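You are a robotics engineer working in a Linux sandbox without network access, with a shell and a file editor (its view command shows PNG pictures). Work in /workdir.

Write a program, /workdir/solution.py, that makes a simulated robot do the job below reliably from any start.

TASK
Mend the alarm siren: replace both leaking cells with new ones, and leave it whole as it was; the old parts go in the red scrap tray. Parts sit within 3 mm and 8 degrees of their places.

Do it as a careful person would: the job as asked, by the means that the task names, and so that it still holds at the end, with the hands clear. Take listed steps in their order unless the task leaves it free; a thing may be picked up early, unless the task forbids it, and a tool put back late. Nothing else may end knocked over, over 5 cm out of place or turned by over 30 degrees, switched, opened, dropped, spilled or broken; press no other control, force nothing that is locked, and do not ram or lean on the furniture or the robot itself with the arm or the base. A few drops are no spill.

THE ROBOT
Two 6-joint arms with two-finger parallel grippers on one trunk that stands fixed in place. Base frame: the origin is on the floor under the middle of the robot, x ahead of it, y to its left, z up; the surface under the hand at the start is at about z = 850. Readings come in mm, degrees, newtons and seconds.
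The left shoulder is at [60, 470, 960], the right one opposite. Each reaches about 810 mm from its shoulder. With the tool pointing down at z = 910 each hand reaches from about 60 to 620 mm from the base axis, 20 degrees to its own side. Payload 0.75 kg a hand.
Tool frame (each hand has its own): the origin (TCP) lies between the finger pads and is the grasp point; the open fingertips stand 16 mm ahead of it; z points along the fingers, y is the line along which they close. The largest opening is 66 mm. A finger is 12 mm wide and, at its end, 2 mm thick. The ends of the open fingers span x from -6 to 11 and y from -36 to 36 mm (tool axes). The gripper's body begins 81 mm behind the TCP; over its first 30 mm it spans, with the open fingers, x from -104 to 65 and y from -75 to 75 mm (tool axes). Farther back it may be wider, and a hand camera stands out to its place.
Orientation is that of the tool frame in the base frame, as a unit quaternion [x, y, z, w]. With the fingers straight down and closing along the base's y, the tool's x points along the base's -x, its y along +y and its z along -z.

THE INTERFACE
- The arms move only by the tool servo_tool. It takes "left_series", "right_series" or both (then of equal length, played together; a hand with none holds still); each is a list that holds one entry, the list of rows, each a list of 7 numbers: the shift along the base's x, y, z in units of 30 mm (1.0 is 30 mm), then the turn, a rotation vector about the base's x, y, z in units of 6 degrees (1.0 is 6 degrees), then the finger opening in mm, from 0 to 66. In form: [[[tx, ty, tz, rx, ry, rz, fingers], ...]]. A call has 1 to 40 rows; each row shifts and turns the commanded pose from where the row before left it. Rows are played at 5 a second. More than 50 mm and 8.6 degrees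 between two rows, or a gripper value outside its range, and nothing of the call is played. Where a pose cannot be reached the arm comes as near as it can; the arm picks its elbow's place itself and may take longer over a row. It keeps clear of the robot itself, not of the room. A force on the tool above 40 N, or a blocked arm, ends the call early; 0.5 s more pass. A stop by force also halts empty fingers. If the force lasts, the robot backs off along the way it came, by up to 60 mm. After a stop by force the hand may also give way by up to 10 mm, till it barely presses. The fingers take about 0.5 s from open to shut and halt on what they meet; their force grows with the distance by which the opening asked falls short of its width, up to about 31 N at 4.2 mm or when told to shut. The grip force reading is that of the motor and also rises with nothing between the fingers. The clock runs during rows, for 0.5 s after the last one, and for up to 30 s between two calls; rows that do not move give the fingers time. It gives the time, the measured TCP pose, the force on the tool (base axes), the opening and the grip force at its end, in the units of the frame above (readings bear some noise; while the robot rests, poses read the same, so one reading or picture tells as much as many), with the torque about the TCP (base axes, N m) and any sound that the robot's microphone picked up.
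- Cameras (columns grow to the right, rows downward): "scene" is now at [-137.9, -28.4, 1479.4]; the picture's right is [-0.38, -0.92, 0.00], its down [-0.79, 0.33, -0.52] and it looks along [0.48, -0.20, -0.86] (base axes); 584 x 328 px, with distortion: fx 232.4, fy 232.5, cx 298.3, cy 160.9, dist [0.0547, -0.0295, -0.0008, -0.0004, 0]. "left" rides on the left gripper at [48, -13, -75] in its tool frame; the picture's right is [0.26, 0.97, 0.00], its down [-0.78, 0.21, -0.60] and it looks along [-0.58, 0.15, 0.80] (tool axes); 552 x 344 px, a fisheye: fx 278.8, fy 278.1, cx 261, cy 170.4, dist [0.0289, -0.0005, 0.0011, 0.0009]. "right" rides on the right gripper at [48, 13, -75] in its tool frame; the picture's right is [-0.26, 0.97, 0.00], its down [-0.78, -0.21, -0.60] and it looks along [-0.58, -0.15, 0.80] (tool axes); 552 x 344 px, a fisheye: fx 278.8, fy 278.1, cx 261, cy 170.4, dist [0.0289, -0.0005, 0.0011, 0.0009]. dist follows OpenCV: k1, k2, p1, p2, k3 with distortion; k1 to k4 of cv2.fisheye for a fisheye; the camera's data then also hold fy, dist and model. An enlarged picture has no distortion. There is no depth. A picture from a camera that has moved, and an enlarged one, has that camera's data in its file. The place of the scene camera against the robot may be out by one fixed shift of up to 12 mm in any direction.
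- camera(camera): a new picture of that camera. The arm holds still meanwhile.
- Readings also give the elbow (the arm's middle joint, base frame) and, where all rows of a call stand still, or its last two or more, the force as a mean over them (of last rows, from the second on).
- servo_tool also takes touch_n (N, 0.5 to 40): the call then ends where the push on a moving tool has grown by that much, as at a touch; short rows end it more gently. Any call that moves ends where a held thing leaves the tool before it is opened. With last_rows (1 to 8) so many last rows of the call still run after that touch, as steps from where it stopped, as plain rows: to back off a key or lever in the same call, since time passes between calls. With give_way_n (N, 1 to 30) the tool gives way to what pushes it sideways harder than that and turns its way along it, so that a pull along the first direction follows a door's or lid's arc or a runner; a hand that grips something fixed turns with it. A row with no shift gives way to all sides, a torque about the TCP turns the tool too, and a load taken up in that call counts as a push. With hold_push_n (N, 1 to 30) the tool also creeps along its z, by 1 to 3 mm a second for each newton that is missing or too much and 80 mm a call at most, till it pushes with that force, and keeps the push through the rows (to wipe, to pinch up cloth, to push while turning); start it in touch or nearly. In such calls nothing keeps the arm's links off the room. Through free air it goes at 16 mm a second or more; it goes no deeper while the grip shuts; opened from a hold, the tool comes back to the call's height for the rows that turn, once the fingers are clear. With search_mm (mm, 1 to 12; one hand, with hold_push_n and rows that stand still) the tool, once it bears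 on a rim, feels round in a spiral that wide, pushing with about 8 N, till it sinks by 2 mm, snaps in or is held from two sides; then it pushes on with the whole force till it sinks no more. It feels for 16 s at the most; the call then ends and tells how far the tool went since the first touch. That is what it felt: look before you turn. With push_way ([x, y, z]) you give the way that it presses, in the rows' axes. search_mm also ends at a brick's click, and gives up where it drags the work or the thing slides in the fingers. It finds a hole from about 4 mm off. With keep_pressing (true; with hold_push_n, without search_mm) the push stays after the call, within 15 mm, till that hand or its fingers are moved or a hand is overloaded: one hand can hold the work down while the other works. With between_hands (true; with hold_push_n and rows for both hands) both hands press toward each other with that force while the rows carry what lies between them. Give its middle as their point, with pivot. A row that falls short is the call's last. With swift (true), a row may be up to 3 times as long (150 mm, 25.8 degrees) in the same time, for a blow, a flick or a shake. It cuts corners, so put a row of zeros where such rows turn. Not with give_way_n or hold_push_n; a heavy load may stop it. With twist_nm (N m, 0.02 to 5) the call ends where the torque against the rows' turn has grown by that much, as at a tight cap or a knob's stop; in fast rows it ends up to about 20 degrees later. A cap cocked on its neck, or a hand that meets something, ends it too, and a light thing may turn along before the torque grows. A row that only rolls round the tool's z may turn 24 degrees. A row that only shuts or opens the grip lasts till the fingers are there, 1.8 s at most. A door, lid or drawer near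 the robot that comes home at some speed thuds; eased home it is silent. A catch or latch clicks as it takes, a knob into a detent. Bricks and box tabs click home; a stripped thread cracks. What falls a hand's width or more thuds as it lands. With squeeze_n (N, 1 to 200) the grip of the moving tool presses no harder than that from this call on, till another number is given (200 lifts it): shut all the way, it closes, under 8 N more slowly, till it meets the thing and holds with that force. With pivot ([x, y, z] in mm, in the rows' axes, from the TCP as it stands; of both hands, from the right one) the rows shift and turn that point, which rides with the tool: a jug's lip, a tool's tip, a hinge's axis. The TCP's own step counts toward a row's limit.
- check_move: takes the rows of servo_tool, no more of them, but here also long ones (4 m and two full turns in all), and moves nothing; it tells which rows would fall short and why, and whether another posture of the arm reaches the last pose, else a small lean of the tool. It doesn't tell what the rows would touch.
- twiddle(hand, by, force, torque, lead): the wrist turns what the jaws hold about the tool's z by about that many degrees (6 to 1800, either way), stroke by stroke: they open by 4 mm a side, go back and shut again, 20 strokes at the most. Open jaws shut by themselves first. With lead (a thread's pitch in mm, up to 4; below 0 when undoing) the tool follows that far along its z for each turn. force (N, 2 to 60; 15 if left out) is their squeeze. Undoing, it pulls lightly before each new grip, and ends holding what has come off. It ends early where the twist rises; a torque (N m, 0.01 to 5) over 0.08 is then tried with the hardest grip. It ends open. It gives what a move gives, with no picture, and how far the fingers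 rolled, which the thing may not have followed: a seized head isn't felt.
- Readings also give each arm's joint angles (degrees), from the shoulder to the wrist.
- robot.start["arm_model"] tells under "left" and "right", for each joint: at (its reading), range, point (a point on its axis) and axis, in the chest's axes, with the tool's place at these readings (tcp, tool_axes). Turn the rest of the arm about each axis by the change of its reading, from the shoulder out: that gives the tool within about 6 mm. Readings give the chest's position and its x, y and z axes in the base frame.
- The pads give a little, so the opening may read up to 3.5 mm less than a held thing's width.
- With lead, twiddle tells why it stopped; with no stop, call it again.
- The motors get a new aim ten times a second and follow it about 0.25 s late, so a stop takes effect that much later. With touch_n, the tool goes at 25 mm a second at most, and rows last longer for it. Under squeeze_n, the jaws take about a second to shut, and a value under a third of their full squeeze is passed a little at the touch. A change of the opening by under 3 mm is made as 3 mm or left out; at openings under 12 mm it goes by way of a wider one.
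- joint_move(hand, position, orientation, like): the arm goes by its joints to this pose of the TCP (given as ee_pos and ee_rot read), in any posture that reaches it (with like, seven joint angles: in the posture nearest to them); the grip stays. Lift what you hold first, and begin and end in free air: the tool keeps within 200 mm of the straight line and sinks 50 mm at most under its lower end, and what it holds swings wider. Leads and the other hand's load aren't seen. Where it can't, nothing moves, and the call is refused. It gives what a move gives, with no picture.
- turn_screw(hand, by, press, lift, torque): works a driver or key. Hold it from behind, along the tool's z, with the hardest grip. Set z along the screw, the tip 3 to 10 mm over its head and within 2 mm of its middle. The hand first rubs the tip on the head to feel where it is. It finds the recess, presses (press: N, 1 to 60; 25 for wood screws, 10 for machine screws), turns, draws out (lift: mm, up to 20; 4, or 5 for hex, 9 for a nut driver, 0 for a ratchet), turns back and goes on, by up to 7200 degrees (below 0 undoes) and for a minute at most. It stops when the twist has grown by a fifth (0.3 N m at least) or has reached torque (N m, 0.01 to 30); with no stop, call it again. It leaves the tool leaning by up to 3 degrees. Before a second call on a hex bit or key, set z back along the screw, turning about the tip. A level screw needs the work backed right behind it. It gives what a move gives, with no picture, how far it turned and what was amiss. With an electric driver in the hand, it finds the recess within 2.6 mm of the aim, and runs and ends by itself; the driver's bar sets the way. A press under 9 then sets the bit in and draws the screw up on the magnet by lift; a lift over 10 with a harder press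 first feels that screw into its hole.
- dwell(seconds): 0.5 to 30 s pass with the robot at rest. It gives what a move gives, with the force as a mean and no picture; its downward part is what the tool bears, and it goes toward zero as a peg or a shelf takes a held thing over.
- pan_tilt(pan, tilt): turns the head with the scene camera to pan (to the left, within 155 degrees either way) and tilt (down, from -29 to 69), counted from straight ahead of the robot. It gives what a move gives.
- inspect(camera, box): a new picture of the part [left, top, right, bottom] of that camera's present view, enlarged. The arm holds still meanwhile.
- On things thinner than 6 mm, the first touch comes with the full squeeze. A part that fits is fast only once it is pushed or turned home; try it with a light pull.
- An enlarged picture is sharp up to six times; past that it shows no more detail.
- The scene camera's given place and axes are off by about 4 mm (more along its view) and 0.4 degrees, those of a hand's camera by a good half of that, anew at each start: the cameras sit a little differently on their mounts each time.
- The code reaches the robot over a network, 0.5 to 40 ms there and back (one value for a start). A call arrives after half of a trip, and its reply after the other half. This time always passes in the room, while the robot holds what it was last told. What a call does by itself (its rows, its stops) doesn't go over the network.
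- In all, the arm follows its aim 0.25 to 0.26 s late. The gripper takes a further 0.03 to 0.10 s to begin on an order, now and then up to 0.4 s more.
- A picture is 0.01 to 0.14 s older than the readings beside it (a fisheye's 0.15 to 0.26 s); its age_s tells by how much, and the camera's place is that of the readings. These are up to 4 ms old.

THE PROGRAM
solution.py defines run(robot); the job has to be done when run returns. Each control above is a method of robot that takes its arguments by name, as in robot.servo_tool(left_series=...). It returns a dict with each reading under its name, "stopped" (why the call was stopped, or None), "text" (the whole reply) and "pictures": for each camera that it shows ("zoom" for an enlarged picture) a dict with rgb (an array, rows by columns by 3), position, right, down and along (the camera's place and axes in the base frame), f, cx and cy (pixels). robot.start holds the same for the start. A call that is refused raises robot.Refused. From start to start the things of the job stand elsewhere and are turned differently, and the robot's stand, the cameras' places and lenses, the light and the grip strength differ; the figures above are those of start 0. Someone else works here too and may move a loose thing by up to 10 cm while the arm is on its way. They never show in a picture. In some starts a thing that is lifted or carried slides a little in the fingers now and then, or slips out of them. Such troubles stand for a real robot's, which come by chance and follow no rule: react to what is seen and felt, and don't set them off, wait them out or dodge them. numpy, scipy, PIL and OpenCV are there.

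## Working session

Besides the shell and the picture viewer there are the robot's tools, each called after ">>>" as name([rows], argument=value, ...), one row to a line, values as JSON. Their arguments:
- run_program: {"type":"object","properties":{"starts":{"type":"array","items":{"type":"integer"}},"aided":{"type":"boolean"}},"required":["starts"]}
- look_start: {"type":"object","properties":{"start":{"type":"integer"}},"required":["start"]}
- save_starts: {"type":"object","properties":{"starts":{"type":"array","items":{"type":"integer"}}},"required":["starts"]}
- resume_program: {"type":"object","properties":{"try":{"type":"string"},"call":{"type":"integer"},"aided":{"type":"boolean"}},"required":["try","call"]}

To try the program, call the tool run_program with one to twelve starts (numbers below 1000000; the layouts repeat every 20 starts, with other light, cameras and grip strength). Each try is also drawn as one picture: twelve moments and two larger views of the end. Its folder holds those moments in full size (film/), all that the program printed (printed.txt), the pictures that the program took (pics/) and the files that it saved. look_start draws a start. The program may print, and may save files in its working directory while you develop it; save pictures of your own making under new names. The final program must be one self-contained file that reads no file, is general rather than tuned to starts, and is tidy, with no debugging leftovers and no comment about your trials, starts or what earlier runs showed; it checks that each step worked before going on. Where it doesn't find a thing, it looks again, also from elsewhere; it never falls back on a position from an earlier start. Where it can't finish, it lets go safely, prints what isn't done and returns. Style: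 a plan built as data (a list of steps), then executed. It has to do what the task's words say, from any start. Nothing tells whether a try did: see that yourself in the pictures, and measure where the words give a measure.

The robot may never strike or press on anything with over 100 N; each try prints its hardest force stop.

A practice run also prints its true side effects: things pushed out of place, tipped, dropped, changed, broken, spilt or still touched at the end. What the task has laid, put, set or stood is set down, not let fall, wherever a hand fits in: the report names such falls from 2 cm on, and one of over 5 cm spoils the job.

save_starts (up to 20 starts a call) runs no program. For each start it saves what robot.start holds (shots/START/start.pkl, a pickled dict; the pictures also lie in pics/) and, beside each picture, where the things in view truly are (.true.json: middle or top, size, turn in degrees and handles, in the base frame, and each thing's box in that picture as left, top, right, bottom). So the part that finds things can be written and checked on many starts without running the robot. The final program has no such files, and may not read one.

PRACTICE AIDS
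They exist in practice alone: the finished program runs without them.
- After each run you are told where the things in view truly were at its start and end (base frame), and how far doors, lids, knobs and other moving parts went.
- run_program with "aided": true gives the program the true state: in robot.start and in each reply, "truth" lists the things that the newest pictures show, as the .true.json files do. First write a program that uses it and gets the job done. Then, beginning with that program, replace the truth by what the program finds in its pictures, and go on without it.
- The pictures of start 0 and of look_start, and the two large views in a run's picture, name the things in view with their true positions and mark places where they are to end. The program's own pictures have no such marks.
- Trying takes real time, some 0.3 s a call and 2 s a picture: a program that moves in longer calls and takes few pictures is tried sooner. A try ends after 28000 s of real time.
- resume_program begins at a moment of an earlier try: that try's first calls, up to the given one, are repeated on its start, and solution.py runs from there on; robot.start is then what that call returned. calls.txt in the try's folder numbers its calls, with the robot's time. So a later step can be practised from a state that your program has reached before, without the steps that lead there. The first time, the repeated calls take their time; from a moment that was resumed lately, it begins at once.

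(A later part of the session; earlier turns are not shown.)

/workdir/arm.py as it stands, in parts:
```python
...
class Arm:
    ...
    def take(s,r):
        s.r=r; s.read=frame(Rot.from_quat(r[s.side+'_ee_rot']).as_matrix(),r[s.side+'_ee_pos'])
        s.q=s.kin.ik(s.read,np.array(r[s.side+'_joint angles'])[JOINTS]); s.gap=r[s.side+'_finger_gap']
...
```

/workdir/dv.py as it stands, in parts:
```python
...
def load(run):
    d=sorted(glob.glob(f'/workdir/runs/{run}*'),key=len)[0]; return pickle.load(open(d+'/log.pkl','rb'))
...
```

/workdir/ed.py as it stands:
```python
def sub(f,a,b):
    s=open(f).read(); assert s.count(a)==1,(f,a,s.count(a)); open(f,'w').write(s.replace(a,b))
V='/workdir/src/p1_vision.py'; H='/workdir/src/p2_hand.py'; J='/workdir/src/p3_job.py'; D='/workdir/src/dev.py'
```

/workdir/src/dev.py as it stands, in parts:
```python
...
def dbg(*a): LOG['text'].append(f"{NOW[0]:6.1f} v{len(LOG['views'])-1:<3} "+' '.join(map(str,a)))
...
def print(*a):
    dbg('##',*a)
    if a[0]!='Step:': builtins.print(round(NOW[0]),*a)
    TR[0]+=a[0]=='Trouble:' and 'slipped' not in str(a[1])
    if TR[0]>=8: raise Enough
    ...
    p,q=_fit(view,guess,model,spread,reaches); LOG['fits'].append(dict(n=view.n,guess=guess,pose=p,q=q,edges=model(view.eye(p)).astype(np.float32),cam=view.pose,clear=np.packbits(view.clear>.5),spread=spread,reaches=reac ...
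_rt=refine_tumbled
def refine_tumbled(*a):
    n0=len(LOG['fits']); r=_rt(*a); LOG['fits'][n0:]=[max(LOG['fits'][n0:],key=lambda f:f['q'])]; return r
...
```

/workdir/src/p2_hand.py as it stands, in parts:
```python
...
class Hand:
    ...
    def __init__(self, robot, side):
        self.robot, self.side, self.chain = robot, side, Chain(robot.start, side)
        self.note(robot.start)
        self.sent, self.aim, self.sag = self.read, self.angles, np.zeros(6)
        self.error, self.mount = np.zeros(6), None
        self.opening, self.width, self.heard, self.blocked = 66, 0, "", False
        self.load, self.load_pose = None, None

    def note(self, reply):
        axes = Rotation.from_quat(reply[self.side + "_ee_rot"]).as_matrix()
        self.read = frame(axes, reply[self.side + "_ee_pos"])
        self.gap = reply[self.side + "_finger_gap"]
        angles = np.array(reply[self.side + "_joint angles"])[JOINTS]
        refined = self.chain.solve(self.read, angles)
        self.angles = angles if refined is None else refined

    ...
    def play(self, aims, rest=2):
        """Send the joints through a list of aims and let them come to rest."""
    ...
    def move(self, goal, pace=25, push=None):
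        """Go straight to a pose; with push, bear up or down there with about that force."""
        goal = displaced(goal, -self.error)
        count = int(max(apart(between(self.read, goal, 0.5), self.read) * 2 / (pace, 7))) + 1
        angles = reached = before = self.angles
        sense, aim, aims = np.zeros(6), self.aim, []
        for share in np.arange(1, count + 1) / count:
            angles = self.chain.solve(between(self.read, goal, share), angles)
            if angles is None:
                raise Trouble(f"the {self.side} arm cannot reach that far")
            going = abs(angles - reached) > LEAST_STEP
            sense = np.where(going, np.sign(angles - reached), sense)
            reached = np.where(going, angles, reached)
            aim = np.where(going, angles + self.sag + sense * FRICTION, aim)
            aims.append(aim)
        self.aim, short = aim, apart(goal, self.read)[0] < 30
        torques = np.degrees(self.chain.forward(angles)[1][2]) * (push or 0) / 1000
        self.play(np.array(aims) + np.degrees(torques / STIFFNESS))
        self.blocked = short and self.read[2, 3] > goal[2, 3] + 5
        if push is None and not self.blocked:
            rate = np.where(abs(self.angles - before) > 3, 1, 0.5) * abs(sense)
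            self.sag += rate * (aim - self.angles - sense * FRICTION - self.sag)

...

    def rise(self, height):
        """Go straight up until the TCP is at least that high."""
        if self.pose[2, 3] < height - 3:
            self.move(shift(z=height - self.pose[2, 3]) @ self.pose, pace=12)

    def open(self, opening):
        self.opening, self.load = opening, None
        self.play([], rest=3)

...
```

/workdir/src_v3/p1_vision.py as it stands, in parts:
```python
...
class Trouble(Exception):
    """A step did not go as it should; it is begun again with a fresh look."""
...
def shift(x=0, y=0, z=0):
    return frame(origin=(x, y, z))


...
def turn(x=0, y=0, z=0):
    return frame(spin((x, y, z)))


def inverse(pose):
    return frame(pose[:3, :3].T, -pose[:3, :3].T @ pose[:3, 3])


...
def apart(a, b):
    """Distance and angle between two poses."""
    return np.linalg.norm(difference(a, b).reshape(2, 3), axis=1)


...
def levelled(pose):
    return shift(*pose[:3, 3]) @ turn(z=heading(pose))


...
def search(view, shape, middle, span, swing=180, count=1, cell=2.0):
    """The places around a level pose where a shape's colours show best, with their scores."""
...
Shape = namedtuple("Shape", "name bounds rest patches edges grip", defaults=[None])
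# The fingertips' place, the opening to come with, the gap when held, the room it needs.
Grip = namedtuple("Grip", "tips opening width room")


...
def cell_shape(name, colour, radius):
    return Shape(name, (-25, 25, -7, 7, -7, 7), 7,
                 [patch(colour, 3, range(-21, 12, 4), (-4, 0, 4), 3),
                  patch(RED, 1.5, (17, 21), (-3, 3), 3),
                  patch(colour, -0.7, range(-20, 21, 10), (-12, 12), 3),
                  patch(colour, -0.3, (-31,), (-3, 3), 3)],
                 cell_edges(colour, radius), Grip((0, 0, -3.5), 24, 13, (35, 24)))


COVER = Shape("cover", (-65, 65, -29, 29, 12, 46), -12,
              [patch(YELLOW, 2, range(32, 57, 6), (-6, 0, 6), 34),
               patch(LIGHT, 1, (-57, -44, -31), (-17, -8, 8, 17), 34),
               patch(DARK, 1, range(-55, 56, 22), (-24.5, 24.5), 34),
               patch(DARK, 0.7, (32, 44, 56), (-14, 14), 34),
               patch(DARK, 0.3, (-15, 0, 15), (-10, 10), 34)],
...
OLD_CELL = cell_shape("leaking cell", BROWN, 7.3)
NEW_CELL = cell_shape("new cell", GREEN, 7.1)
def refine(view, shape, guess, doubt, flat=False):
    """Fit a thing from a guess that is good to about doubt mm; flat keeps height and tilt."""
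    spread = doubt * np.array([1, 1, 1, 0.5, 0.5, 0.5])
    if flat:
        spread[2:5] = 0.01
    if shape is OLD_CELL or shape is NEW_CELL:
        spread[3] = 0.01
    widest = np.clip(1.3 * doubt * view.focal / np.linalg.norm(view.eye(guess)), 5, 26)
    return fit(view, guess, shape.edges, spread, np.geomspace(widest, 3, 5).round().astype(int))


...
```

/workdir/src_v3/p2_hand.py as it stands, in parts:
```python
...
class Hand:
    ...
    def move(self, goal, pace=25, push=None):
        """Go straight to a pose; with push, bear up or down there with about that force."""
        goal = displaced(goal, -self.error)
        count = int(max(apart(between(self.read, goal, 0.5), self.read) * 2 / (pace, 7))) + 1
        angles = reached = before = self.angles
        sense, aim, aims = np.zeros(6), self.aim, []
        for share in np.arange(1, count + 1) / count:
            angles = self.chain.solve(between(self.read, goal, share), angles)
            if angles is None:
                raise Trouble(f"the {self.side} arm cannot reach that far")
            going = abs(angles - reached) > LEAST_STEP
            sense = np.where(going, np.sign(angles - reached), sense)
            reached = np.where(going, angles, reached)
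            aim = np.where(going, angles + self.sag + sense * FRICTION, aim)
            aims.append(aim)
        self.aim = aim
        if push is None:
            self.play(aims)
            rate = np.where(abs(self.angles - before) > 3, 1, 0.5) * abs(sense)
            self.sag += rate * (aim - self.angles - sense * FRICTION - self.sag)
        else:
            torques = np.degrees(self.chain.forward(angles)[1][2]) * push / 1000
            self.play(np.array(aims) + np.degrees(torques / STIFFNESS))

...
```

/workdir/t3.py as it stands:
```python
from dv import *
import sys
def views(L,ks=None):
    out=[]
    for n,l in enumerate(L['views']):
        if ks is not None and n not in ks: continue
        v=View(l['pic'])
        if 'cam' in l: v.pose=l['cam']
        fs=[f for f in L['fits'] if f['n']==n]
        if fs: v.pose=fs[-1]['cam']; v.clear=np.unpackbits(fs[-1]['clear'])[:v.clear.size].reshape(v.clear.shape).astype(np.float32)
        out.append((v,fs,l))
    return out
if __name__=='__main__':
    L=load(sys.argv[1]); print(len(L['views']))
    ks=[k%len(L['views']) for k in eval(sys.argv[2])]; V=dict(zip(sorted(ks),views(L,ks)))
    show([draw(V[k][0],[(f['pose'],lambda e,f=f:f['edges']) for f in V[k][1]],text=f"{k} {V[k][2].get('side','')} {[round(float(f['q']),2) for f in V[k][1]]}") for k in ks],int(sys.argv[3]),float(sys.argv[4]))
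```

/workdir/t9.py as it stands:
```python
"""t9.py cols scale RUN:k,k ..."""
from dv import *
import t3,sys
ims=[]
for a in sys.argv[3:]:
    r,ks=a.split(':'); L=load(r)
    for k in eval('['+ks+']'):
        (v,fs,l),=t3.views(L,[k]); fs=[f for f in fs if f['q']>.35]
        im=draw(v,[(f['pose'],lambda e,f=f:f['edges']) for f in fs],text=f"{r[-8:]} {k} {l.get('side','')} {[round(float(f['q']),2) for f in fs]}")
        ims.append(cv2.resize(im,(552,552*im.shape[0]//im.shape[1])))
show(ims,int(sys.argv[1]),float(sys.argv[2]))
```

View /tmp/m.png

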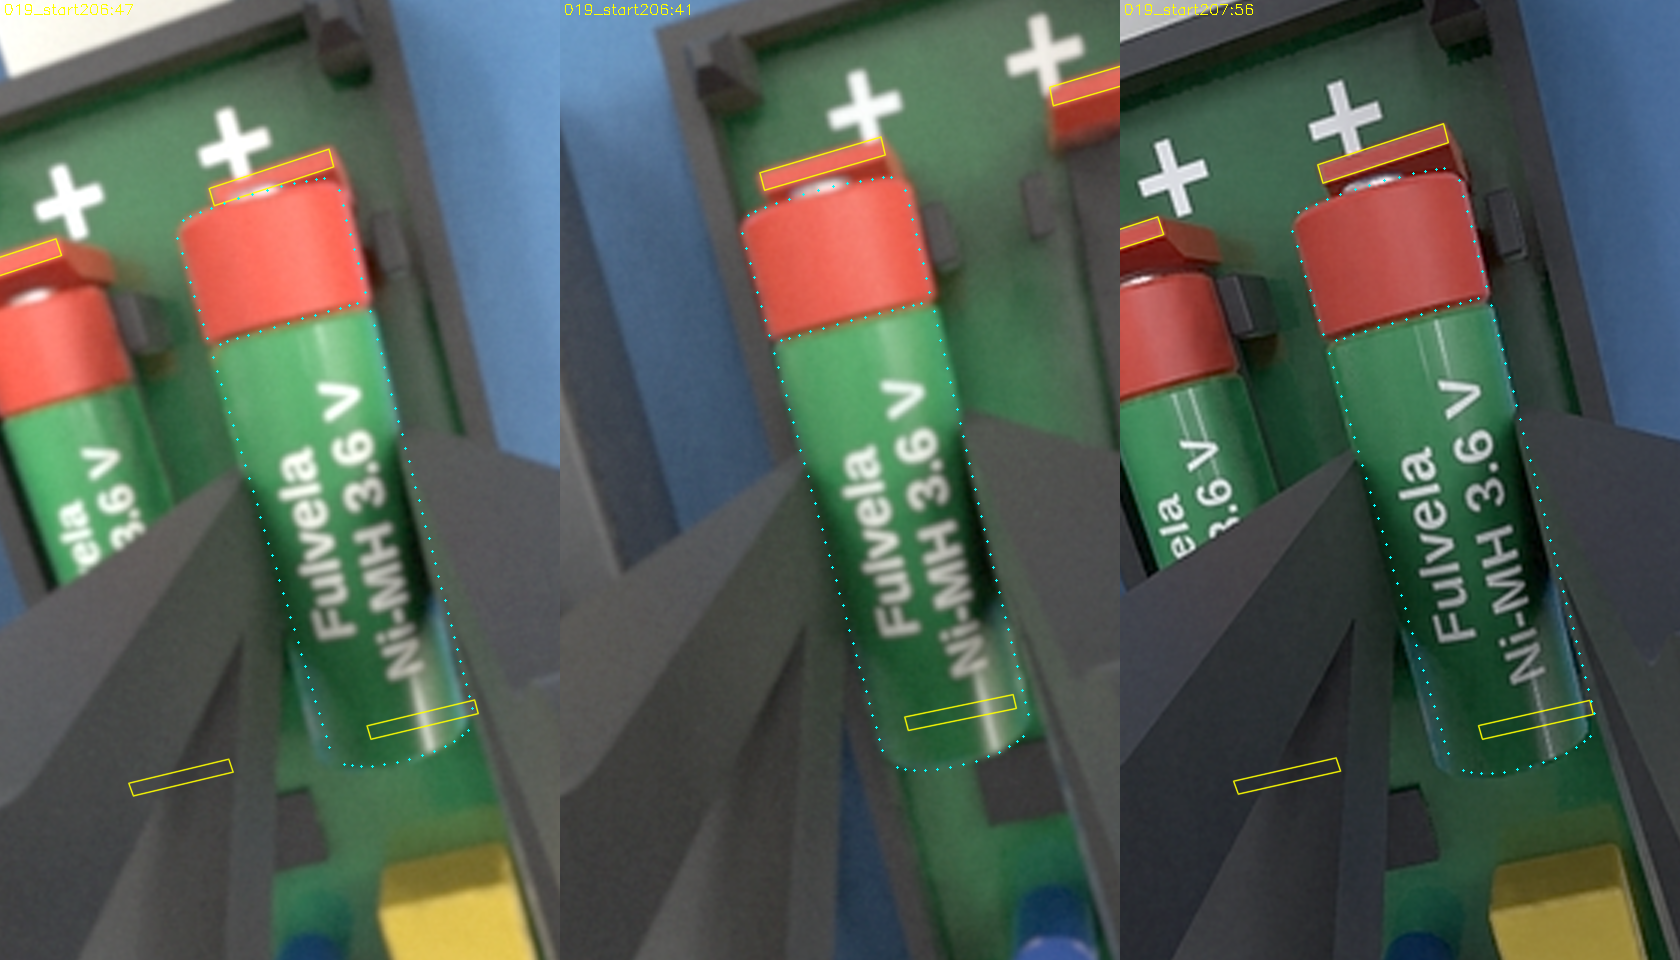

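```bash
cd /workdir && cat > pr2.py <<'EOF'
import sys,glob,re
for d in sorted(sum([glob.glob(f'runs/{a}*') for a in sys.argv[2:]],[])):
    step=None; mv=[]
    for l in open(d+'/dbg.txt'):
        if '## Step' in l: step=l.split('Step: ')[-1].strip(); mv=[]; done=False
        if not step or sys.argv[1] not in step or done: continue
        m=re.search(r'mv (\w) .*miss \[(.*?)\] push (\S+) F \[(.*?)\] gap (\S+)',l)
        if m:
            z=[float(x) for x in m.group(2).split()]; f=[float(x) for x in m.group(4).split()]
            mv.append(f'({z[0]:4.1f},{z[1]:4.1f},{z[2]:4.1f})F{f[2]:3.0f}')
            if m.group(3)=='0': print(d[5:].replace('_start','/').ljust(8),m.group(1),' '.join(mv[-4:])); done=True
EOF
python pr2.py "put the" 016 017 019; python pr2.py "fit the front" 019
```

```text
016/0    r ( 0.4,-0.8, 0.4)F -0 ( 2.7,-1.4,-1.4)F  1 ( 1.4,-1.6,-0.8)F -1 ( 0.0,-0.0, 2.7)F  5
016/17   l (-0.1, 0.1,-0.2)F  1 (-0.1, 0.2, 0.1)F  1 ( 0.1,-0.5,-0.3)F  1 ( 0.7, 0.3, 2.4)F  6
016/2    r (-0.3, 0.9, 0.8)F  0 ( 1.1,-0.2,-0.6)F  1 ( 0.4,-0.2, 0.1)F  1 ( 0.4,-0.1, 2.8)F  6
016/4    r ( 0.3,-0.1, 0.1)F -1 (-0.1, 0.5, 0.2)F  0 ( 0.7, 0.0,-1.1)F  1 ( 0.2,-0.4, 2.6)F  5
016/8    r ( 0.2, 0.3, 0.4)F -1 ( 0.1, 0.0, 0.2)F  1 ( 0.5, 0.5, 0.3)F  1 ( 0.0, 0.6, 2.3)F  6
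017/21   l (-0.1, 0.3,-1.1)F -2 (-0.2,-0.1, 0.8)F  1 (-0.9,-1.0,-0.2)F -1 ( 0.1, 0.0, 3.2)F  4
017/25   r ( 0.2, 0.1,-0.8)F -1 (-0.2, 0.3, 1.1)F  0 ( 0.3,-1.0,-0.9)F  1 (-0.4,-0.5, 2.5)F  5
017/33   l (-0.3, 0.3,-0.2)F -1 ( 0.4, 0.6, 1.0)F  1 (-0.3, 0.8, 0.3)F  1 ( 0.7, 0.1, 3.2)F  6
017/38   r (-0.0, 0.1, 0.6)F -1 (-0.9, 0.5, 1.0)F  1 ( 0.2,-0.6, 0.6)F  1 (-0.6,-0.6, 2.5)F  6
017/46   r (-0.4, 0.3, 0.2)F -2 ( 1.3,-0.6,-0.6)F  0 (-0.5,-0.2, 1.9)F  1 (-0.3,-0.1, 2.7)F  4
017/52   r ( 0.1, 0.2, 0.6)F -3 ( 0.2, 0.7, 1.2)F  1 (-0.3,-0.2, 0.3)F  1 (-0.5, 0.8, 2.8)F  6
017/67   r (-0.3,-0.1,-0.2)F -2 ( 0.5,-0.2,-0.5)F  0 ( 1.1, 0.5,-0.8)F  1 (-0.6,-0.3, 2.3)F  5
017/74   l (-0.0, 0.6,-0.1)F  0 (-0.2,-0.8, 1.3)F  1 (-0.1, 0.0, 1.2)F  1 ( 0.3, 0.5, 2.7)F  4
017/9    r ( 0.4, 0.4,-0.2)F -3 ( 0.6, 0.1,-0.3)F  0 (-0.8, 0.1,-0.3)F  1 (-0.4, 0.4, 2.3)F  6
019/205  r ( 0.5,-0.4,-0.3)F  1 ( 0.3,-0.1,-0.4)F  0 ( 0.1, 0.4,-0.1)F  1 (-0.5,-0.2, 3.0)F  5
019/207  r (-0.1,-0.7,-0.1)F -2 (-1.2, 0.2, 1.8)F  2 (-2.1, 0.9, 3.8)F  6 (-1.4, 1.3,11.4)F 16
019/210  r ( 0.3,-0.2, 0.4)F -1 ( 0.7,-1.2,-0.2)F  1 (-0.6,-0.1,-0.3)F  1 (-0.9, 0.1, 2.7)F  4
019/211  r (-0.1,-0.6,-0.1)F -1 ( 0.9, 0.9, 0.0)F  0 ( 0.2, 0.4, 0.5)F  1 (-0.4,-0.4, 3.0)F  4
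019/212  r (-0.4,-0.2,-0.9)F -1 ( 0.0, 0.1, 0.2)F  1 ( 0.3, 0.2, 0.3)F  1 (-0.4, 0.4, 3.3)F  8
019/214  r (-0.5,-0.4, 0.0)F -2 ( 1.6,-1.6,-0.2)F -0 (-1.0, 1.3, 3.6)F -1 ( 0.2, 0.2, 2.6)F  2
019/215  r (-0.0, 0.4,-0.9)F -1 (-1.5,-0.2, 1.4)F  2 (-1.9, 0.3, 3.7)F  5 (-2.7, 1.1,11.4)F 16
019/215  r (-0.6,-0.9, 0.4)F  2 ( 0.3,-0.6,-0.7)F  2 (-0.2, 2.3, 0.4)F -3 ( 0.0, 0.1, 0.2)F -1
019/216  r (-0.3,-0.3, 0.1)F -2 (-0.1, 0.4, 0.5)F  1 (-0.0, 0.8,-1.0)F  0 (-0.3, 0.0, 2.5)F  4
019/218  r ( 0.0,-0.6, 0.5)F -1 ( 0.7,-0.1,-0.3)F  1 ( 1.0, 0.5,-0.4)F  1 (-0.7,-0.2, 2.0)F  6
019/219  r ( 0.5,-0.3,-0.4)F -0 (-1.3, 0.5, 0.6)F  2 (-1.9, 1.0, 4.0)F  5 (-1.9, 2.2,10.6)F 15
019/229  r ( 0.3,-0.1,-0.6)F -1 (-0.6, 0.1, 0.3)F  0 (-0.6,-0.3,-0.6)F  1 (-0.1,-0.2, 2.8)F  3
019/205  r ( 0.3,-0.1,-0.3)F -1 (-0.1,-0.1, 0.2)F  1 (-0.4, 0.4, 1.5)F  2 ( 0.8,-0.0, 1.3)F  5
019/206  r (-0.4, 0.1, 0.3)F -1 (-0.8,-1.3, 1.4)F -1 (-0.7,-0.8, 2.9)F  8 (-0.2,-0.3, 7.7)F 14
019/206  r ( 0.2, 0.8,-0.5)F -2 ( 0.6, 1.0, 2.5)F  6 ( 0.4, 1.3, 7.4)F 13 (-0.3,-0.0,-0.0)F 10
019/206  r (-0.4, 0.6, 0.8)F  2 ( 0.3, 0.5, 2.2)F  6 ( 0.2, 0.7, 7.0)F 14 (-0.1,-0.0,-0.0)F 11
019/206  r ( 0.1, 0.2,-0.4)F  2 ( 0.3, 0.1, 1.3)F  3 ( 0.1, 0.6, 5.1)F 13 ( 0.0, 0.0, 0.0)F  9
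019/206  r (-0.6,-1.1, 0.9)F  2 ( 0.0,-1.2, 1.8)F  4 (-0.7,-0.7, 5.9)F 10 ( 0.0, 0.0, 0.0)F 10
019/206  r ( 1.0,-0.2, 0.6)F  1 ( 0.6,-0.2, 0.7)F  3 (-0.3, 0.1, 4.8)F  8 ( 0.0, 0.0, 0.0)F 10
019/207  r ( 0.1, 0.0,-1.0)F -1 (-0.2, 0.1, 3.0)F -0 ( 1.1, 0.2,-0.3)F  1 ( 0.6,-0.1, 5.4)F  3
019/210  r ( 0.6,-0.1,-0.9)F -1 ( 0.6,-0.2, 0.8)F -0 (-0.0,-0.1, 3.1)F  1 ( 0.7,-0.2, 4.9)F  4
019/211  r ( 0.1,-0.2,-0.1)F -1 ( 0.9, 0.3,-1.1)F  1 ( 0.7, 0.2, 2.4)F -1 (-0.0,-0.4, 4.9)F  4
019/212  r (-0.5, 0.2, 0.6)F -0 (-0.4, 1.2, 0.4)F  1 ( 0.8,-1.5,-1.1)F  1 (-0.2,-1.3, 3.2)F  7
019/214  l (-0.3, 0.2,-0.5)F  2 ( 0.0, 0.8, 1.2)F  2 (-0.1, 0.6, 1.0)F  3 ( 0.6, 0.7, 4.7)F  9
019/215  r ( 0.1, 0.3,-0.4)F -0 (-0.4, 0.4, 2.3)F -0 ( 0.5, 0.0,-2.8)F  3 ( 0.6,-0.2, 4.3)F  4
019/216  r ( 0.0, 0.3,-0.8)F -1 (-0.4, 0.8, 1.8)F -0 ( 1.0, 0.2,-0.8)F  0 ( 0.2, 0.1, 4.5)F  6
019/218  r ( 0.4,-0.1, 0.8)F  0 ( 0.3,-0.0, 1.7)F  1 (-0.2, 0.5, 1.1)F  1 (-0.4,-0.4, 4.1)F  8
019/219  r ( 0.2,-0.8,-0.0)F -1 (-1.1, 0.3, 1.3)F -0 (-0.6, 0.7, 3.4)F  2 (-0.2,-0.1, 3.7)F  5
019/229  r (-0.2, 0.4, 0.4)F -1 (-1.2, 1.4, 1.5)F  1 ( 1.1, 0.6,-1.3)F  1 ( 0.8, 0.3, 4.7)F  5
```

```bash
cd /workdir && f(){ awk -v a=$2 -v b=$3 '$1>=a && $1<=b' runs/019_start$1/dbg.txt | grep -v "mv .*push None" | cut -c1-200; echo; }; f 206 116 136; f 229 168 188; f 207 80 101; f 207 290 316; f 215 388 458 | head -40; python t9.py 3 0.8 019_start206:18,19,20 019_start229:25,26,27 019_start207:16,42,43
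```

```text
 121.0 v17      mv r tips [-39.  -70.    3.2] miss [ 2.   0.5  0.6  0.  -0.4 -0.2] push -2 F [-0.3 -2.   5.1] gap 12.9
 122.1 v17      mv r tips [-36.9 -69.5   3.8] miss [-0.7  0.4 -0.2  0.2  0.3 -0. ] push 0 F [0.4 0.3 3.8] gap 12.9
 128.0 v18   bench [336.3, -41.0, 863.2] open True siren [-8, -6, 0] cover [-7, 71, -1] tray [-196, 12, -180] old [[10, -20, 0], [-38, -72, -2]] new [[127, -32, -1], [126, 24, -2]]
 128.0 v18  ## Step: scrap the first leaking cell
 132.1 v19   sight FAILED leaking cell (26,) 0.22
 132.1 v19  ## Trouble: the leaking cell is not where it was
 135.2 v20   bench [336.3, -41.0, 863.2] open True siren [-8, -6, 0] cover [-7, 71, -1] tray [-196, 12, -180] old [[10, -20, 0], [-106, -54, -2]] new [[127, -32, -1], [126, 24, -3]]
 135.2 v20  ## Step: scrap the first leaking cell

 171.7 v24      mv r tips [-110.5  -69.9    5.6] miss [-0.4  0.5 -0.  -0.1 -0.1 -0. ] push -2 F [ 0.6 -0.6  6.8] gap 12.7
 172.8 v24      mv r tips [-110.9  -69.5    5.6] miss [-0.7  0.2  0.   0.4  0.3 -0.2] push 0 F [ 0.9 -0.4  7.1] gap 12.7
 179.0 v25   bench [430.2, -136.6, 852.6] open True siren [-10, -6, -1] cover [-10, 68, 0] tray [-196, 10, 0] old [[-210, -16, 175], [-110, -71, -2]] new [[126, -32, -1], [126, 24, -2]]
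 179.0 v25  ## Step: scrap the second leaking cell
 182.7 v26   sight leaking cell (26,) 0.96 [0.6, 3.6, -4.5, 0.0, 2.2, 0.8]
 184.2 v27   sight FAILED leaking cell (0,) 0.02
 184.2 v27  ## Trouble: the leaking cell is not where it was

  84.4 v14    shut left 27.5 33.1
  85.6 v14      mv l tips [-85.   -7.    9.3] miss [-0.3 -0.2 -0.2  0.1 -0.3  0.1] push -8 F [ 3.3 -4.   6.3] gap 27.5
  88.3 v15   sight open siren (45,) 0.93 [-0.2, -0.1, -1.2, 0.1, -0.3, 0.8]
  88.3 v15    error right [ 2.42 14.8   3.46  2.49 -0.62 -3.25]
  91.0 v16   sight open siren (0,) 0.9 [-0.5, -1.3, -0.0, -0.7, 0.1, 0.1]
  91.0 v16    error right [ 3.04 14.38  3.74  2.37 -1.37 -3.29]
  94.6 v16    shut right 0.0 26.2
  94.6 v16  ## Trouble: the right hand did not get hold of the leaking cell
  95.7 v16      mv r tips [ 7.6  7.7 28.1] miss [ 0.2 -0.  -0.2  0.   0.   0. ] push 0 F [0.5 1.  1.7] gap 0.0

 295.5 v41    shut right 13.3 33.1
 297.0 v42   sight new cell () 0.99 [0.3, -0.1, -0.6, -0.0, -0.2, 0.6]
 300.5 v43   sight new cell () 0.89 [0.0, 0.1, 0.5, -0.0, 0.2, -0.4]
 300.5 v43   sight FAILED open siren (30,) 0.46
 300.5 v43  ## Trouble: the open siren is not where it was
 305.6 v44      mv r tips [ 29.4 -62.    3.4] miss [ 0.6 -0.5  6.5 -0.   0.4  0. ] push -2 F [-2.  -2.9 10.8] gap 12.9
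 306.7 v44      mv r tips [ 29.9 -62.5   9.9] miss [0.  0.1 0.  0.  0.  0. ] push 0 F [-2.  -2.7  9.1] gap 12.9

 388.8 v53      mv r tips [-13.2  -7.5  15.7] miss [-2.2  1.4  4.5  0.7  0.6  0. ] push -30 F [-2.4 -1.5 40.3] gap 57.1
 388.8 v53  ## Trouble: the right arm was stopped: stopped in row 3 (right hand): the force on the tool passed its limit at 40 N (the readings are from after the stop); the commanded pose is now the m
 404.8 v54      mv r tips [190.1 -67.8   2.7] miss [ 1.3 -0.8  6.4 -0.   0.3 -0.1] push -2 F [-1.6 -0.1 18.1] gap 57.1
 405.9 v54      mv r tips [191.3 -68.6   9.2] miss [-0.2  0.1  0.   0.3 -0.2  0.3] push 0 F [-2.1 -1.2 17. ] gap 57.1
 416.4 v55   bench [328.4, -33.9, 863.5] open True siren [-9, -7, 0] cover [193, -70, -149] tray [-194, 11, -2] old [[-206, 36, -175], [-204, -12, -175]] new [[9, 7, 0], [10, -21, 0]]
 416.4 v55  ## Step: put the cover on
 419.6 v56   sight open siren (45,) 0.99 [-0.1, 0.1, -0.0, -0.0, -0.2, 0.0]
 419.6 v56    error right [ 0.23 15.55 10.15  2.4  -0.5  -1.13]
 423.4 v57   sight open siren (0,) 0.95 [0.2, -0.2, 0.2, 0.3, 0.3, -0.0]
 423.4 v57    error right [ 0.71 16.01 10.    2.12 -0.18 -1.13]
 432.2 v58   sight cover (26,) 1.0 [5.2, -1.0, 6.3, 0.5, 0.7, -1.0]
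 434.8 v59   sight cover (0,) 1.0 [-0.6, -0.9, -0.3, 0.1, -0.2, 0.3]
 443.0 v59    shut right 57.1 32.0
 444.5 v59  ## Trouble: the right arm was stopped: stopped in row 5 (right hand): the held thing left the tool; the commanded pose is now the measured one
 445.7 v59      mv r tips [192.1 -66.4  45.7] miss [0.  0.1 0.2 0.  0.  0. ] push 0 F [-0.2  0.  -0.6] gap 0.0
 456.6 v60   bench [328.4, -33.9, 863.5] open True siren [-8, -7, 0] cover [194, -70, -150] tray [-194, 11, -2] old [[-204, -12, -175], [-206, 36, -175]] new [[9, 7, 0], [10, -21, 0]]
 456.6 v60  ## Step: put the cover on
 456.6 v60  ## Trouble: no hand can bring the cover to its place
 456.6 v61   bench [328.4, -33.9, 863.5] open True siren [-8, -7, 0] cover [194, -70, -150] tray [-194, 11, -2] old [[-204, -12, -175], [-206, 36, -175]] new [[9, 7, 0], [10, -21, 0]]
 456.6 v61  ## Step: put the cover on
 456.6 v61  ## Trouble: no hand can bring the cover to its place
 456.6 v62   bench [328.4, -33.9, 863.5] open True siren [-9, -7, 0] cover [194, -70, -150] tray [-194, 11, -2] old [[-206, 36, -175], [-204, -12, -175]] new [[9, 7, 0], [10, -21, 0]]
 456.6 v62  ## Step: put the cover on
 456.6 v62  ## Trouble: no hand can bring the cover to its place
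 456.6 v63   bench [328.4, -33.9, 863.5] open True siren [-9, -7, 0] cover [194, -70, -150] tray [-194, 11, -2] old [[-206, 36, -175], [-204, -12, -175]] new [[9, 7, 0], [10, -21, 0]]
 456.6 v63  ## Step: put the cover on
 456.6 v63  ## Trouble: no hand can bring the cover to its place
 456.6 v64   bench [328.4, -33.9, 863.5] open True siren [-8, -7, 0] cover [194, -70, -150] tray [-194, 11, -2] old [[-206, 36, -175], [-204, -12, -175]] new [[9, 7, 0], [10, -21, 0]]
 456.6 v64  ## Step: put the cover on
 456.6 v64  ## Trouble: no hand can bring the cover to its place
 456.6 v65   bench [328.4, -33.9, 863.5] open True siren [-9, -7, 0] cover [194, -70, -150] tray [-194, 11, 178] old [[-206, 36, -175], [-204, -12, -175]] new [[9, 7, 0], [10, -21, 0]]
 456.6 v65  ## Step: put the cover on
 456.6 v65  ## Trouble: no hand can bring the cover to its place
```

View /tmp/m.png

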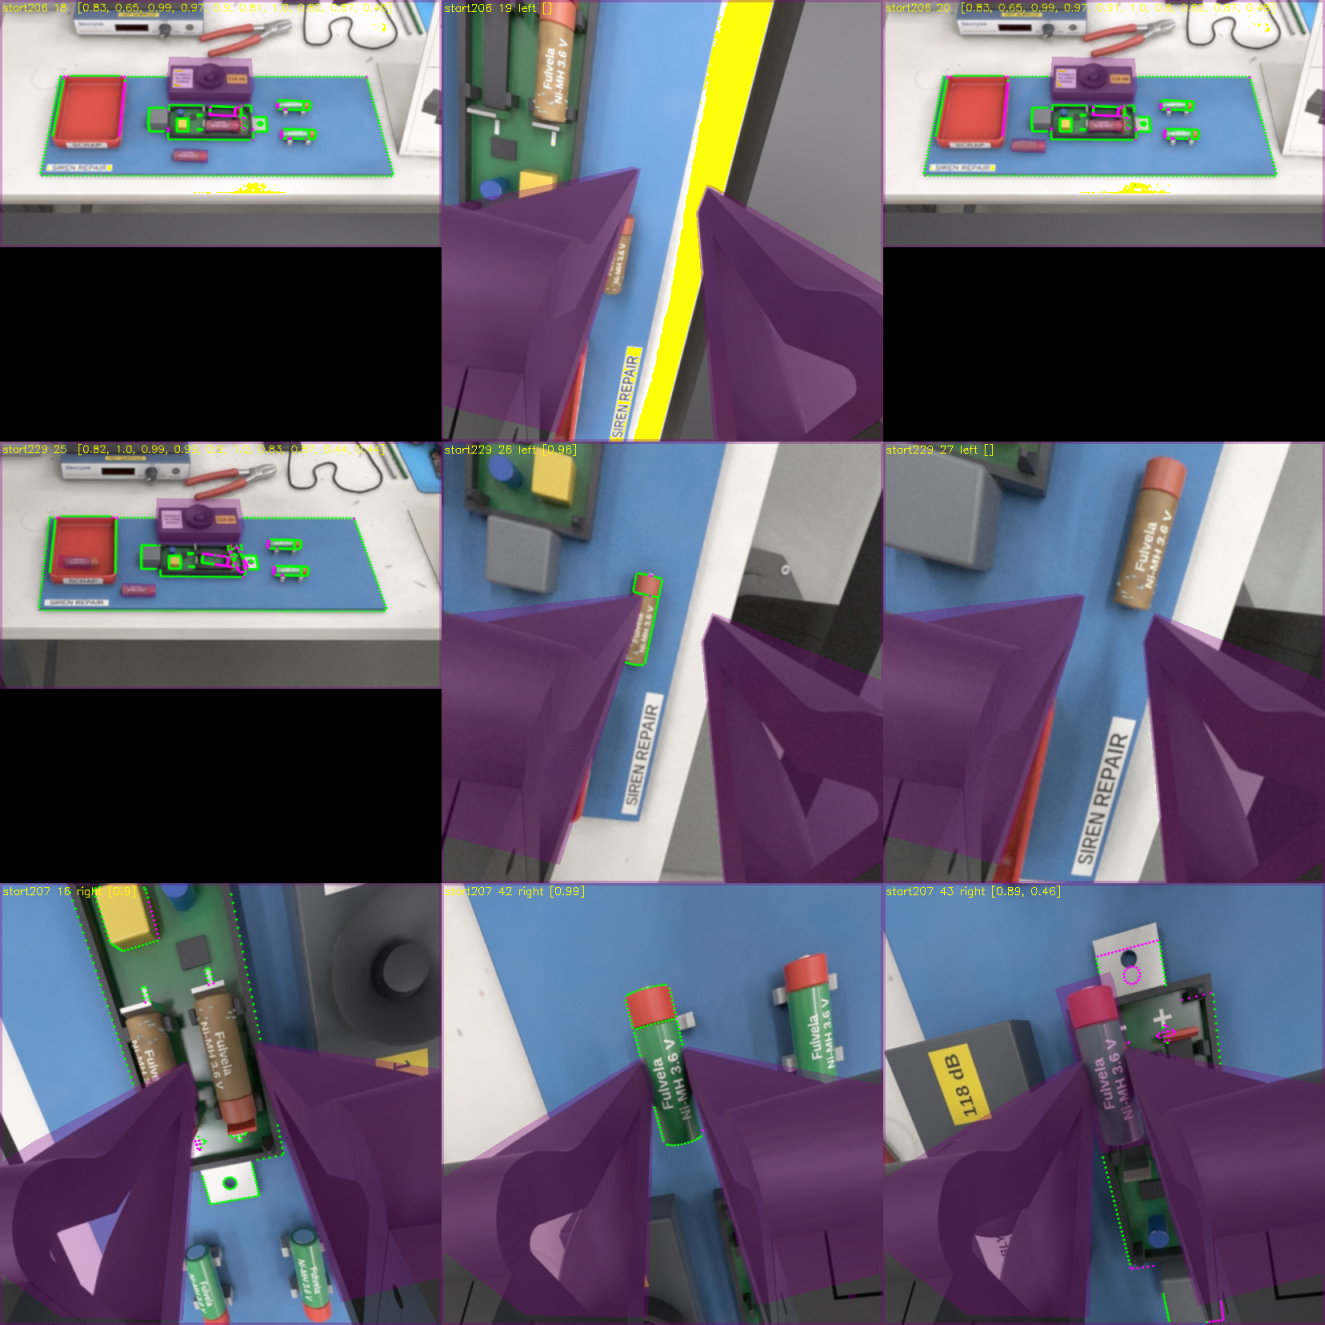

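```bash
cd /workdir && awk '$1>=91 && $1<=95' runs/019_start207/dbg.txt | cut -c1-150; cat > w4.py <<'EOF'
from dv import *
import collections
R=[]
for d in sorted(glob.glob('runs/01[6-9]*')):
    try: L=pickle.load(open(d+'/log.pkl','rb'))
    except: continue
    for m in L['moves']:
        dz=m['goal'][2,3]-m['p0'][2,3]; dist=apart(m['goal'],m['p0'])[0]
        if m['push'] is None: R.append((m['pose'][2,3]-m['goal'][2,3],m['force'][2],dz,dist,d[5:],m['t'],m['side']))
A=np.array([r[:4] for r in R]); print(len(A))
print('Fz pct all',np.percentile(A[:,1],[0,1,50,99,99.5]))
for r in R:
    if r[1]>4.2 or (r[0]>4.5 and r[3]<30): print(np.round(r[:4],1),r[4:])
EOF
python w4.py | cut -c1-90 | awk 'NR<=2 || !/018_start101/' | head -120
```

```text
  91.0 v15      mv r tips [ 8.5  7.2 37.5] miss [-0.5 -0.6  0.1  0.3 -0.2  0.3] push None F [-1.6 -2.2 -1.1] gap 23.8
  91.0 v16   sight open siren (0,) 0.9 [-0.5, -1.3, -0.0, -0.7, 0.1, 0.1]
  91.0 v16    error right [ 3.04 14.38  3.74  2.37 -1.37 -3.29]
  92.2 v16      mv r tips [ 8.5  7.2 27.5] miss [-1.   0.6  6.3  0.3  0.1 -0.2] push None F [-0.2  0.1  1.5] gap 23.8
  93.3 v16      mv r tips [ 8.5  7.2 22.5] miss [-0.6  0.5  6.2  0.3  0.1 -0.2] push None F [-0.2  0.3  1.7] gap 23.8
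  94.6 v16    shut right 0.0 26.2
  94.6 v16  ## Trouble: the right hand did not get hold of the leaking cell
6367
Fz pct all [-4.91 -3.7  -0.37  4.02  9.78]
[ 1.   4.8 -4.3  4.4] ('016_start0', 107.1, 'right')
[ 4.8 -1.   6.3  6.8] ('017_start25', 126.5, 'right')
[ 6.  -2.4 11.2 11.2] ('017_start29', 63.7, 'right')
[ 0.8  5.  -4.3  4.3] ('017_start46', 103.0, 'right')
[ 0.4  4.2 -4.7  4.7] ('018_start103', 195.1, 'right')
[ 4.8 10.8 -5.1  5.1] ('018_start104', 94.6, 'right')
[ 4.2  6.2 -6.7  6.7] ('018_start104', 128.9, 'right')
[ 8.9 15.1 -9.2  9.2] ('018_start104', 130.1, 'right')
[ 2.8  9.7 -4.6  4.8] ('018_start109', 270.1, 'right')
[ 1.5  7.8 -4.9  4.9] ('018_start113', 262.2, 'left')
[  2.4   4.7 -10.9  10.9] ('018_start113', 367.1, 'left')
[ 5.3 11.4 -5.6  5.6] ('018_start113', 372.8, 'left')
[ 5.   5.1 -5.8  5.8] ('018_start113', 395.7, 'left')
[  9.8  11.7 -10.   10. ] ('018_start113', 396.9, 'left')
[ 8.   8.7 -8.1  8.2] ('018_start113', 424.7, 'left')
[ 4.9  3.  -4.7  4.8] ('018_start113', 447.4, 'left')
[ 8.6 12.2 -9.9  9.9] ('018_start113', 448.5, 'left')
[ 3.4  7.3 -7.4  7.4] ('018_start113', 474.4, 'left')
[ 7.3 11.7 -7.4  7.5] ('018_start113', 475.6, 'left')
[ 0.5  4.2 -3.8  3.9] ('018_start29', 181.7, 'right')
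[ 3.8  5.3 -5.5  5.6] ('018_start29', 384.1, 'right')
[-0.3  5.5 -4.8  4.8] ('019_start205', 202.1, 'left')
[ 2.9  7.7 -5.4  5.6] ('019_start206', 331.9, 'right')
[ 2.5  5.8 -4.5  4.5] ('019_start206', 371.3, 'right')
[ 7.4 13.  -7.5  7.6] ('019_start206', 372.4, 'right')
[ 2.2  6.3 -5.8  5.9] ('019_start206', 391.3, 'right')
[ 7.  13.5 -7.2  7.2] ('019_start206', 392.4, 'right')
[ 5.1 12.9 -5.3  5.3] ('019_start206', 416.8, 'right')
[ 5.9  9.5 -5.8  5.9] ('019_start206', 444.7, 'right')
[ 4.8  7.9 -4.7  4.7] ('019_start206', 471.5, 'right')
[ 5.  11.6 -5.2  5.4] ('019_start206', 499.3, 'right')
[  6.3   1.5 -10.4  10.4] ('019_start207', 92.2, 'right')
[  6.2   1.7 -11.3  11.4] ('019_start207', 93.3, 'right')
[ 3.8  5.6 -5.8  5.9] ('019_start207', 441.5, 'right')
[ 0.3  4.4 -3.8  3.9] ('019_start212', 150.4, 'right')
[ 3.7  5.2 -5.4  5.7] ('019_start215', 375.7, 'right')
[ 5.  -0.3  1.   5.7] ('019_start218', 235.8, 'left')
[ 0.6  4.6 -4.   4.1] ('019_start218', 246.1, 'left')
[ 0.4  4.3 -4.7  4.7] ('019_start219', 103.2, 'right')
[ 4.   5.  -4.6  4.8] ('019_start219', 374.4, 'right')
[  4.6   1.4 -10.2  10.3] ('019_start229', 196.0, 'left')
```

```bash
cd /workdir && python - <<'EOF'
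from ed import *
# ---------------- vision
sub(V,'''# The fingertips' place, the opening to come with, the gap when held, the room it needs.
Grip = namedtuple("Grip", "tips opening width room")
''','''# The fingertips' place, the opening to come with, the gap when held, the room it needs,
# and the leans and turns that the hand may take.
Grip = namedtuple("Grip", "tips opening width room stances",
                  defaults=[((20, 0), (20, 180), (8, 0), (8, 180))])
''')
sub(V,"Grip((0, 0, -3.5), 24, 13, (35, 24))","Grip((0, 0, -3.5), 24, 13, (35, 27))")
sub(V,'''    if shape is OLD_CELL or shape is NEW_CELL:
''','''    if shape.name.endswith("cell"):
''')
s=open(V).read()
s=s[:s.index('def refine_tumbled')]+'''def refine_best(view, shape, guesses):
    """The best fit from several rough guesses."""
    fits = []
    for guess in guesses:
        fits.append(refine(view, shape, guess, 13))
        if fits[-1].agreement > 0.85:
            break
    return max(fits, key=lambda found: found.agreement)


def tumbled(view, shape, guess):
    """Poses that look like the guess, for a loose thing that may lie tipped or on top of others."""
    face = shift(z=shape.patches[0][2][0, 2])
    eye = view.eye(guess @ face)
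    tilts = [(0, 0), (0, 18), (0, -18)] + [(25, 0), (-25, 0)] * (shape is COVER)
    return [guess @ face @ shift(*eye * height / eye[2]) @ turn(*tilt) @ inverse(face)
            for height, tilt in itertools.product((0, 14, -12, 28), tilts)]


def sight(view, shape, expected, span=0, doubt=5, flat=False, least=0.6):
    """The pose of a thing that is expected at a place; with span, it is sought that far around."""
    if span:
        guess = search(view, shape, levelled(expected), (span, span), 20)[0][1]
        nearby = [guess, expected, guess @ shift(x=10), guess @ shift(x=-10)]
        found = refine_best(view, shape, tumbled(view, shape, guess) if shape.grip else nearby)
    else:
        found = refine(view, shape, expected, doubt, flat)
    if found.agreement < least:
        raise Trouble(f"the {shape.name} is not where it was")
    return found.pose
'''
open(V,'w').write(s)
sub(D,'''_rt=refine_tumbled
def refine_tumbled(*a):''','''_rt=refine_best
def refine_best(*a):''')

# ---------------- hand
sub(H,'''        self.load, self.load_pose = None, None
''','''        self.load = self.load_pose = self.source = None
''')
sub(H,'''        self.gap = reply[self.side + "_finger_gap"]
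''','''        self.gap = reply[self.side + "_finger_gap"]
        self.upthrust = reply[self.side + "_wrist_force"][2]
''')
sub(H,"self.aim, short = aim, apart(goal, self.read)[0] < 30","self.aim = aim")
sub(H,"self.blocked = short and self.read[2, 3] > goal[2, 3] + 5","self.blocked = self.read[2, 3] > goal[2, 3] + 2 and self.upthrust > 4.5")
sub(H,'''    def rise(self, height):''','''    def lower(self, goals):
        """Go down through a list of poses, but stop on anything in the way."""
        for goal in goals:
            self.move(goal, pace=6)
            if self.blocked:
                self.relax()
                return

    def relax(self):
        """Stop bearing on whatever the hand touches."""
        self.aim = self.angles + self.sag
        self.play([self.aim])

    def rise(self, height):''')
EOF
python - <<'EOF'
import pickle,glob
s=pickle.load(open(sorted(glob.glob('/workdir/shots/*/start.pkl'))[0],'rb')); print([k for k in s]); print(s['arm_model']['right']['range'],s['arm_model']['right']['at'])
EOF
grep -rn "mean" /workdir/runs/00*/printed.txt | head -3 | cut -c1-300
```

```text
['stopped', 'text', 'time', 'left_ee_pos', 'left_ee_rot', 'left_wrist_force', 'left_ft_torque', 'left_finger_gap', 'left_grip_force', 'left_joint angles', 'left_elbow', 'right_ee_pos', 'right_ee_rot', 'right_wrist_force', 'right_ft_torque', 'right_finger_gap', 'right_grip_force', 'right_joint angles', 'right_elbow', 'chest position', 'chest axes', 'head pan, tilt', 'pictures', 'arm_model']
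[[-175.0, 175.0], [-104.0, 70.0], [0.0, 0.0], [2.0, 178.0], [-175.0, 175.0], [-105.0, 126.0], [-175.0, 175.0]] [38.72, 0.87, 0.0, 79.76, -0.01, 100.59, 38.58]
/workdir/runs/005_start0/printed.txt:45:left_mean force: [0.75, -1.37, 0.09]
/workdir/runs/005_start0/printed.txt:54:right_mean force: [-0.44, -1.09, -6.61]
```

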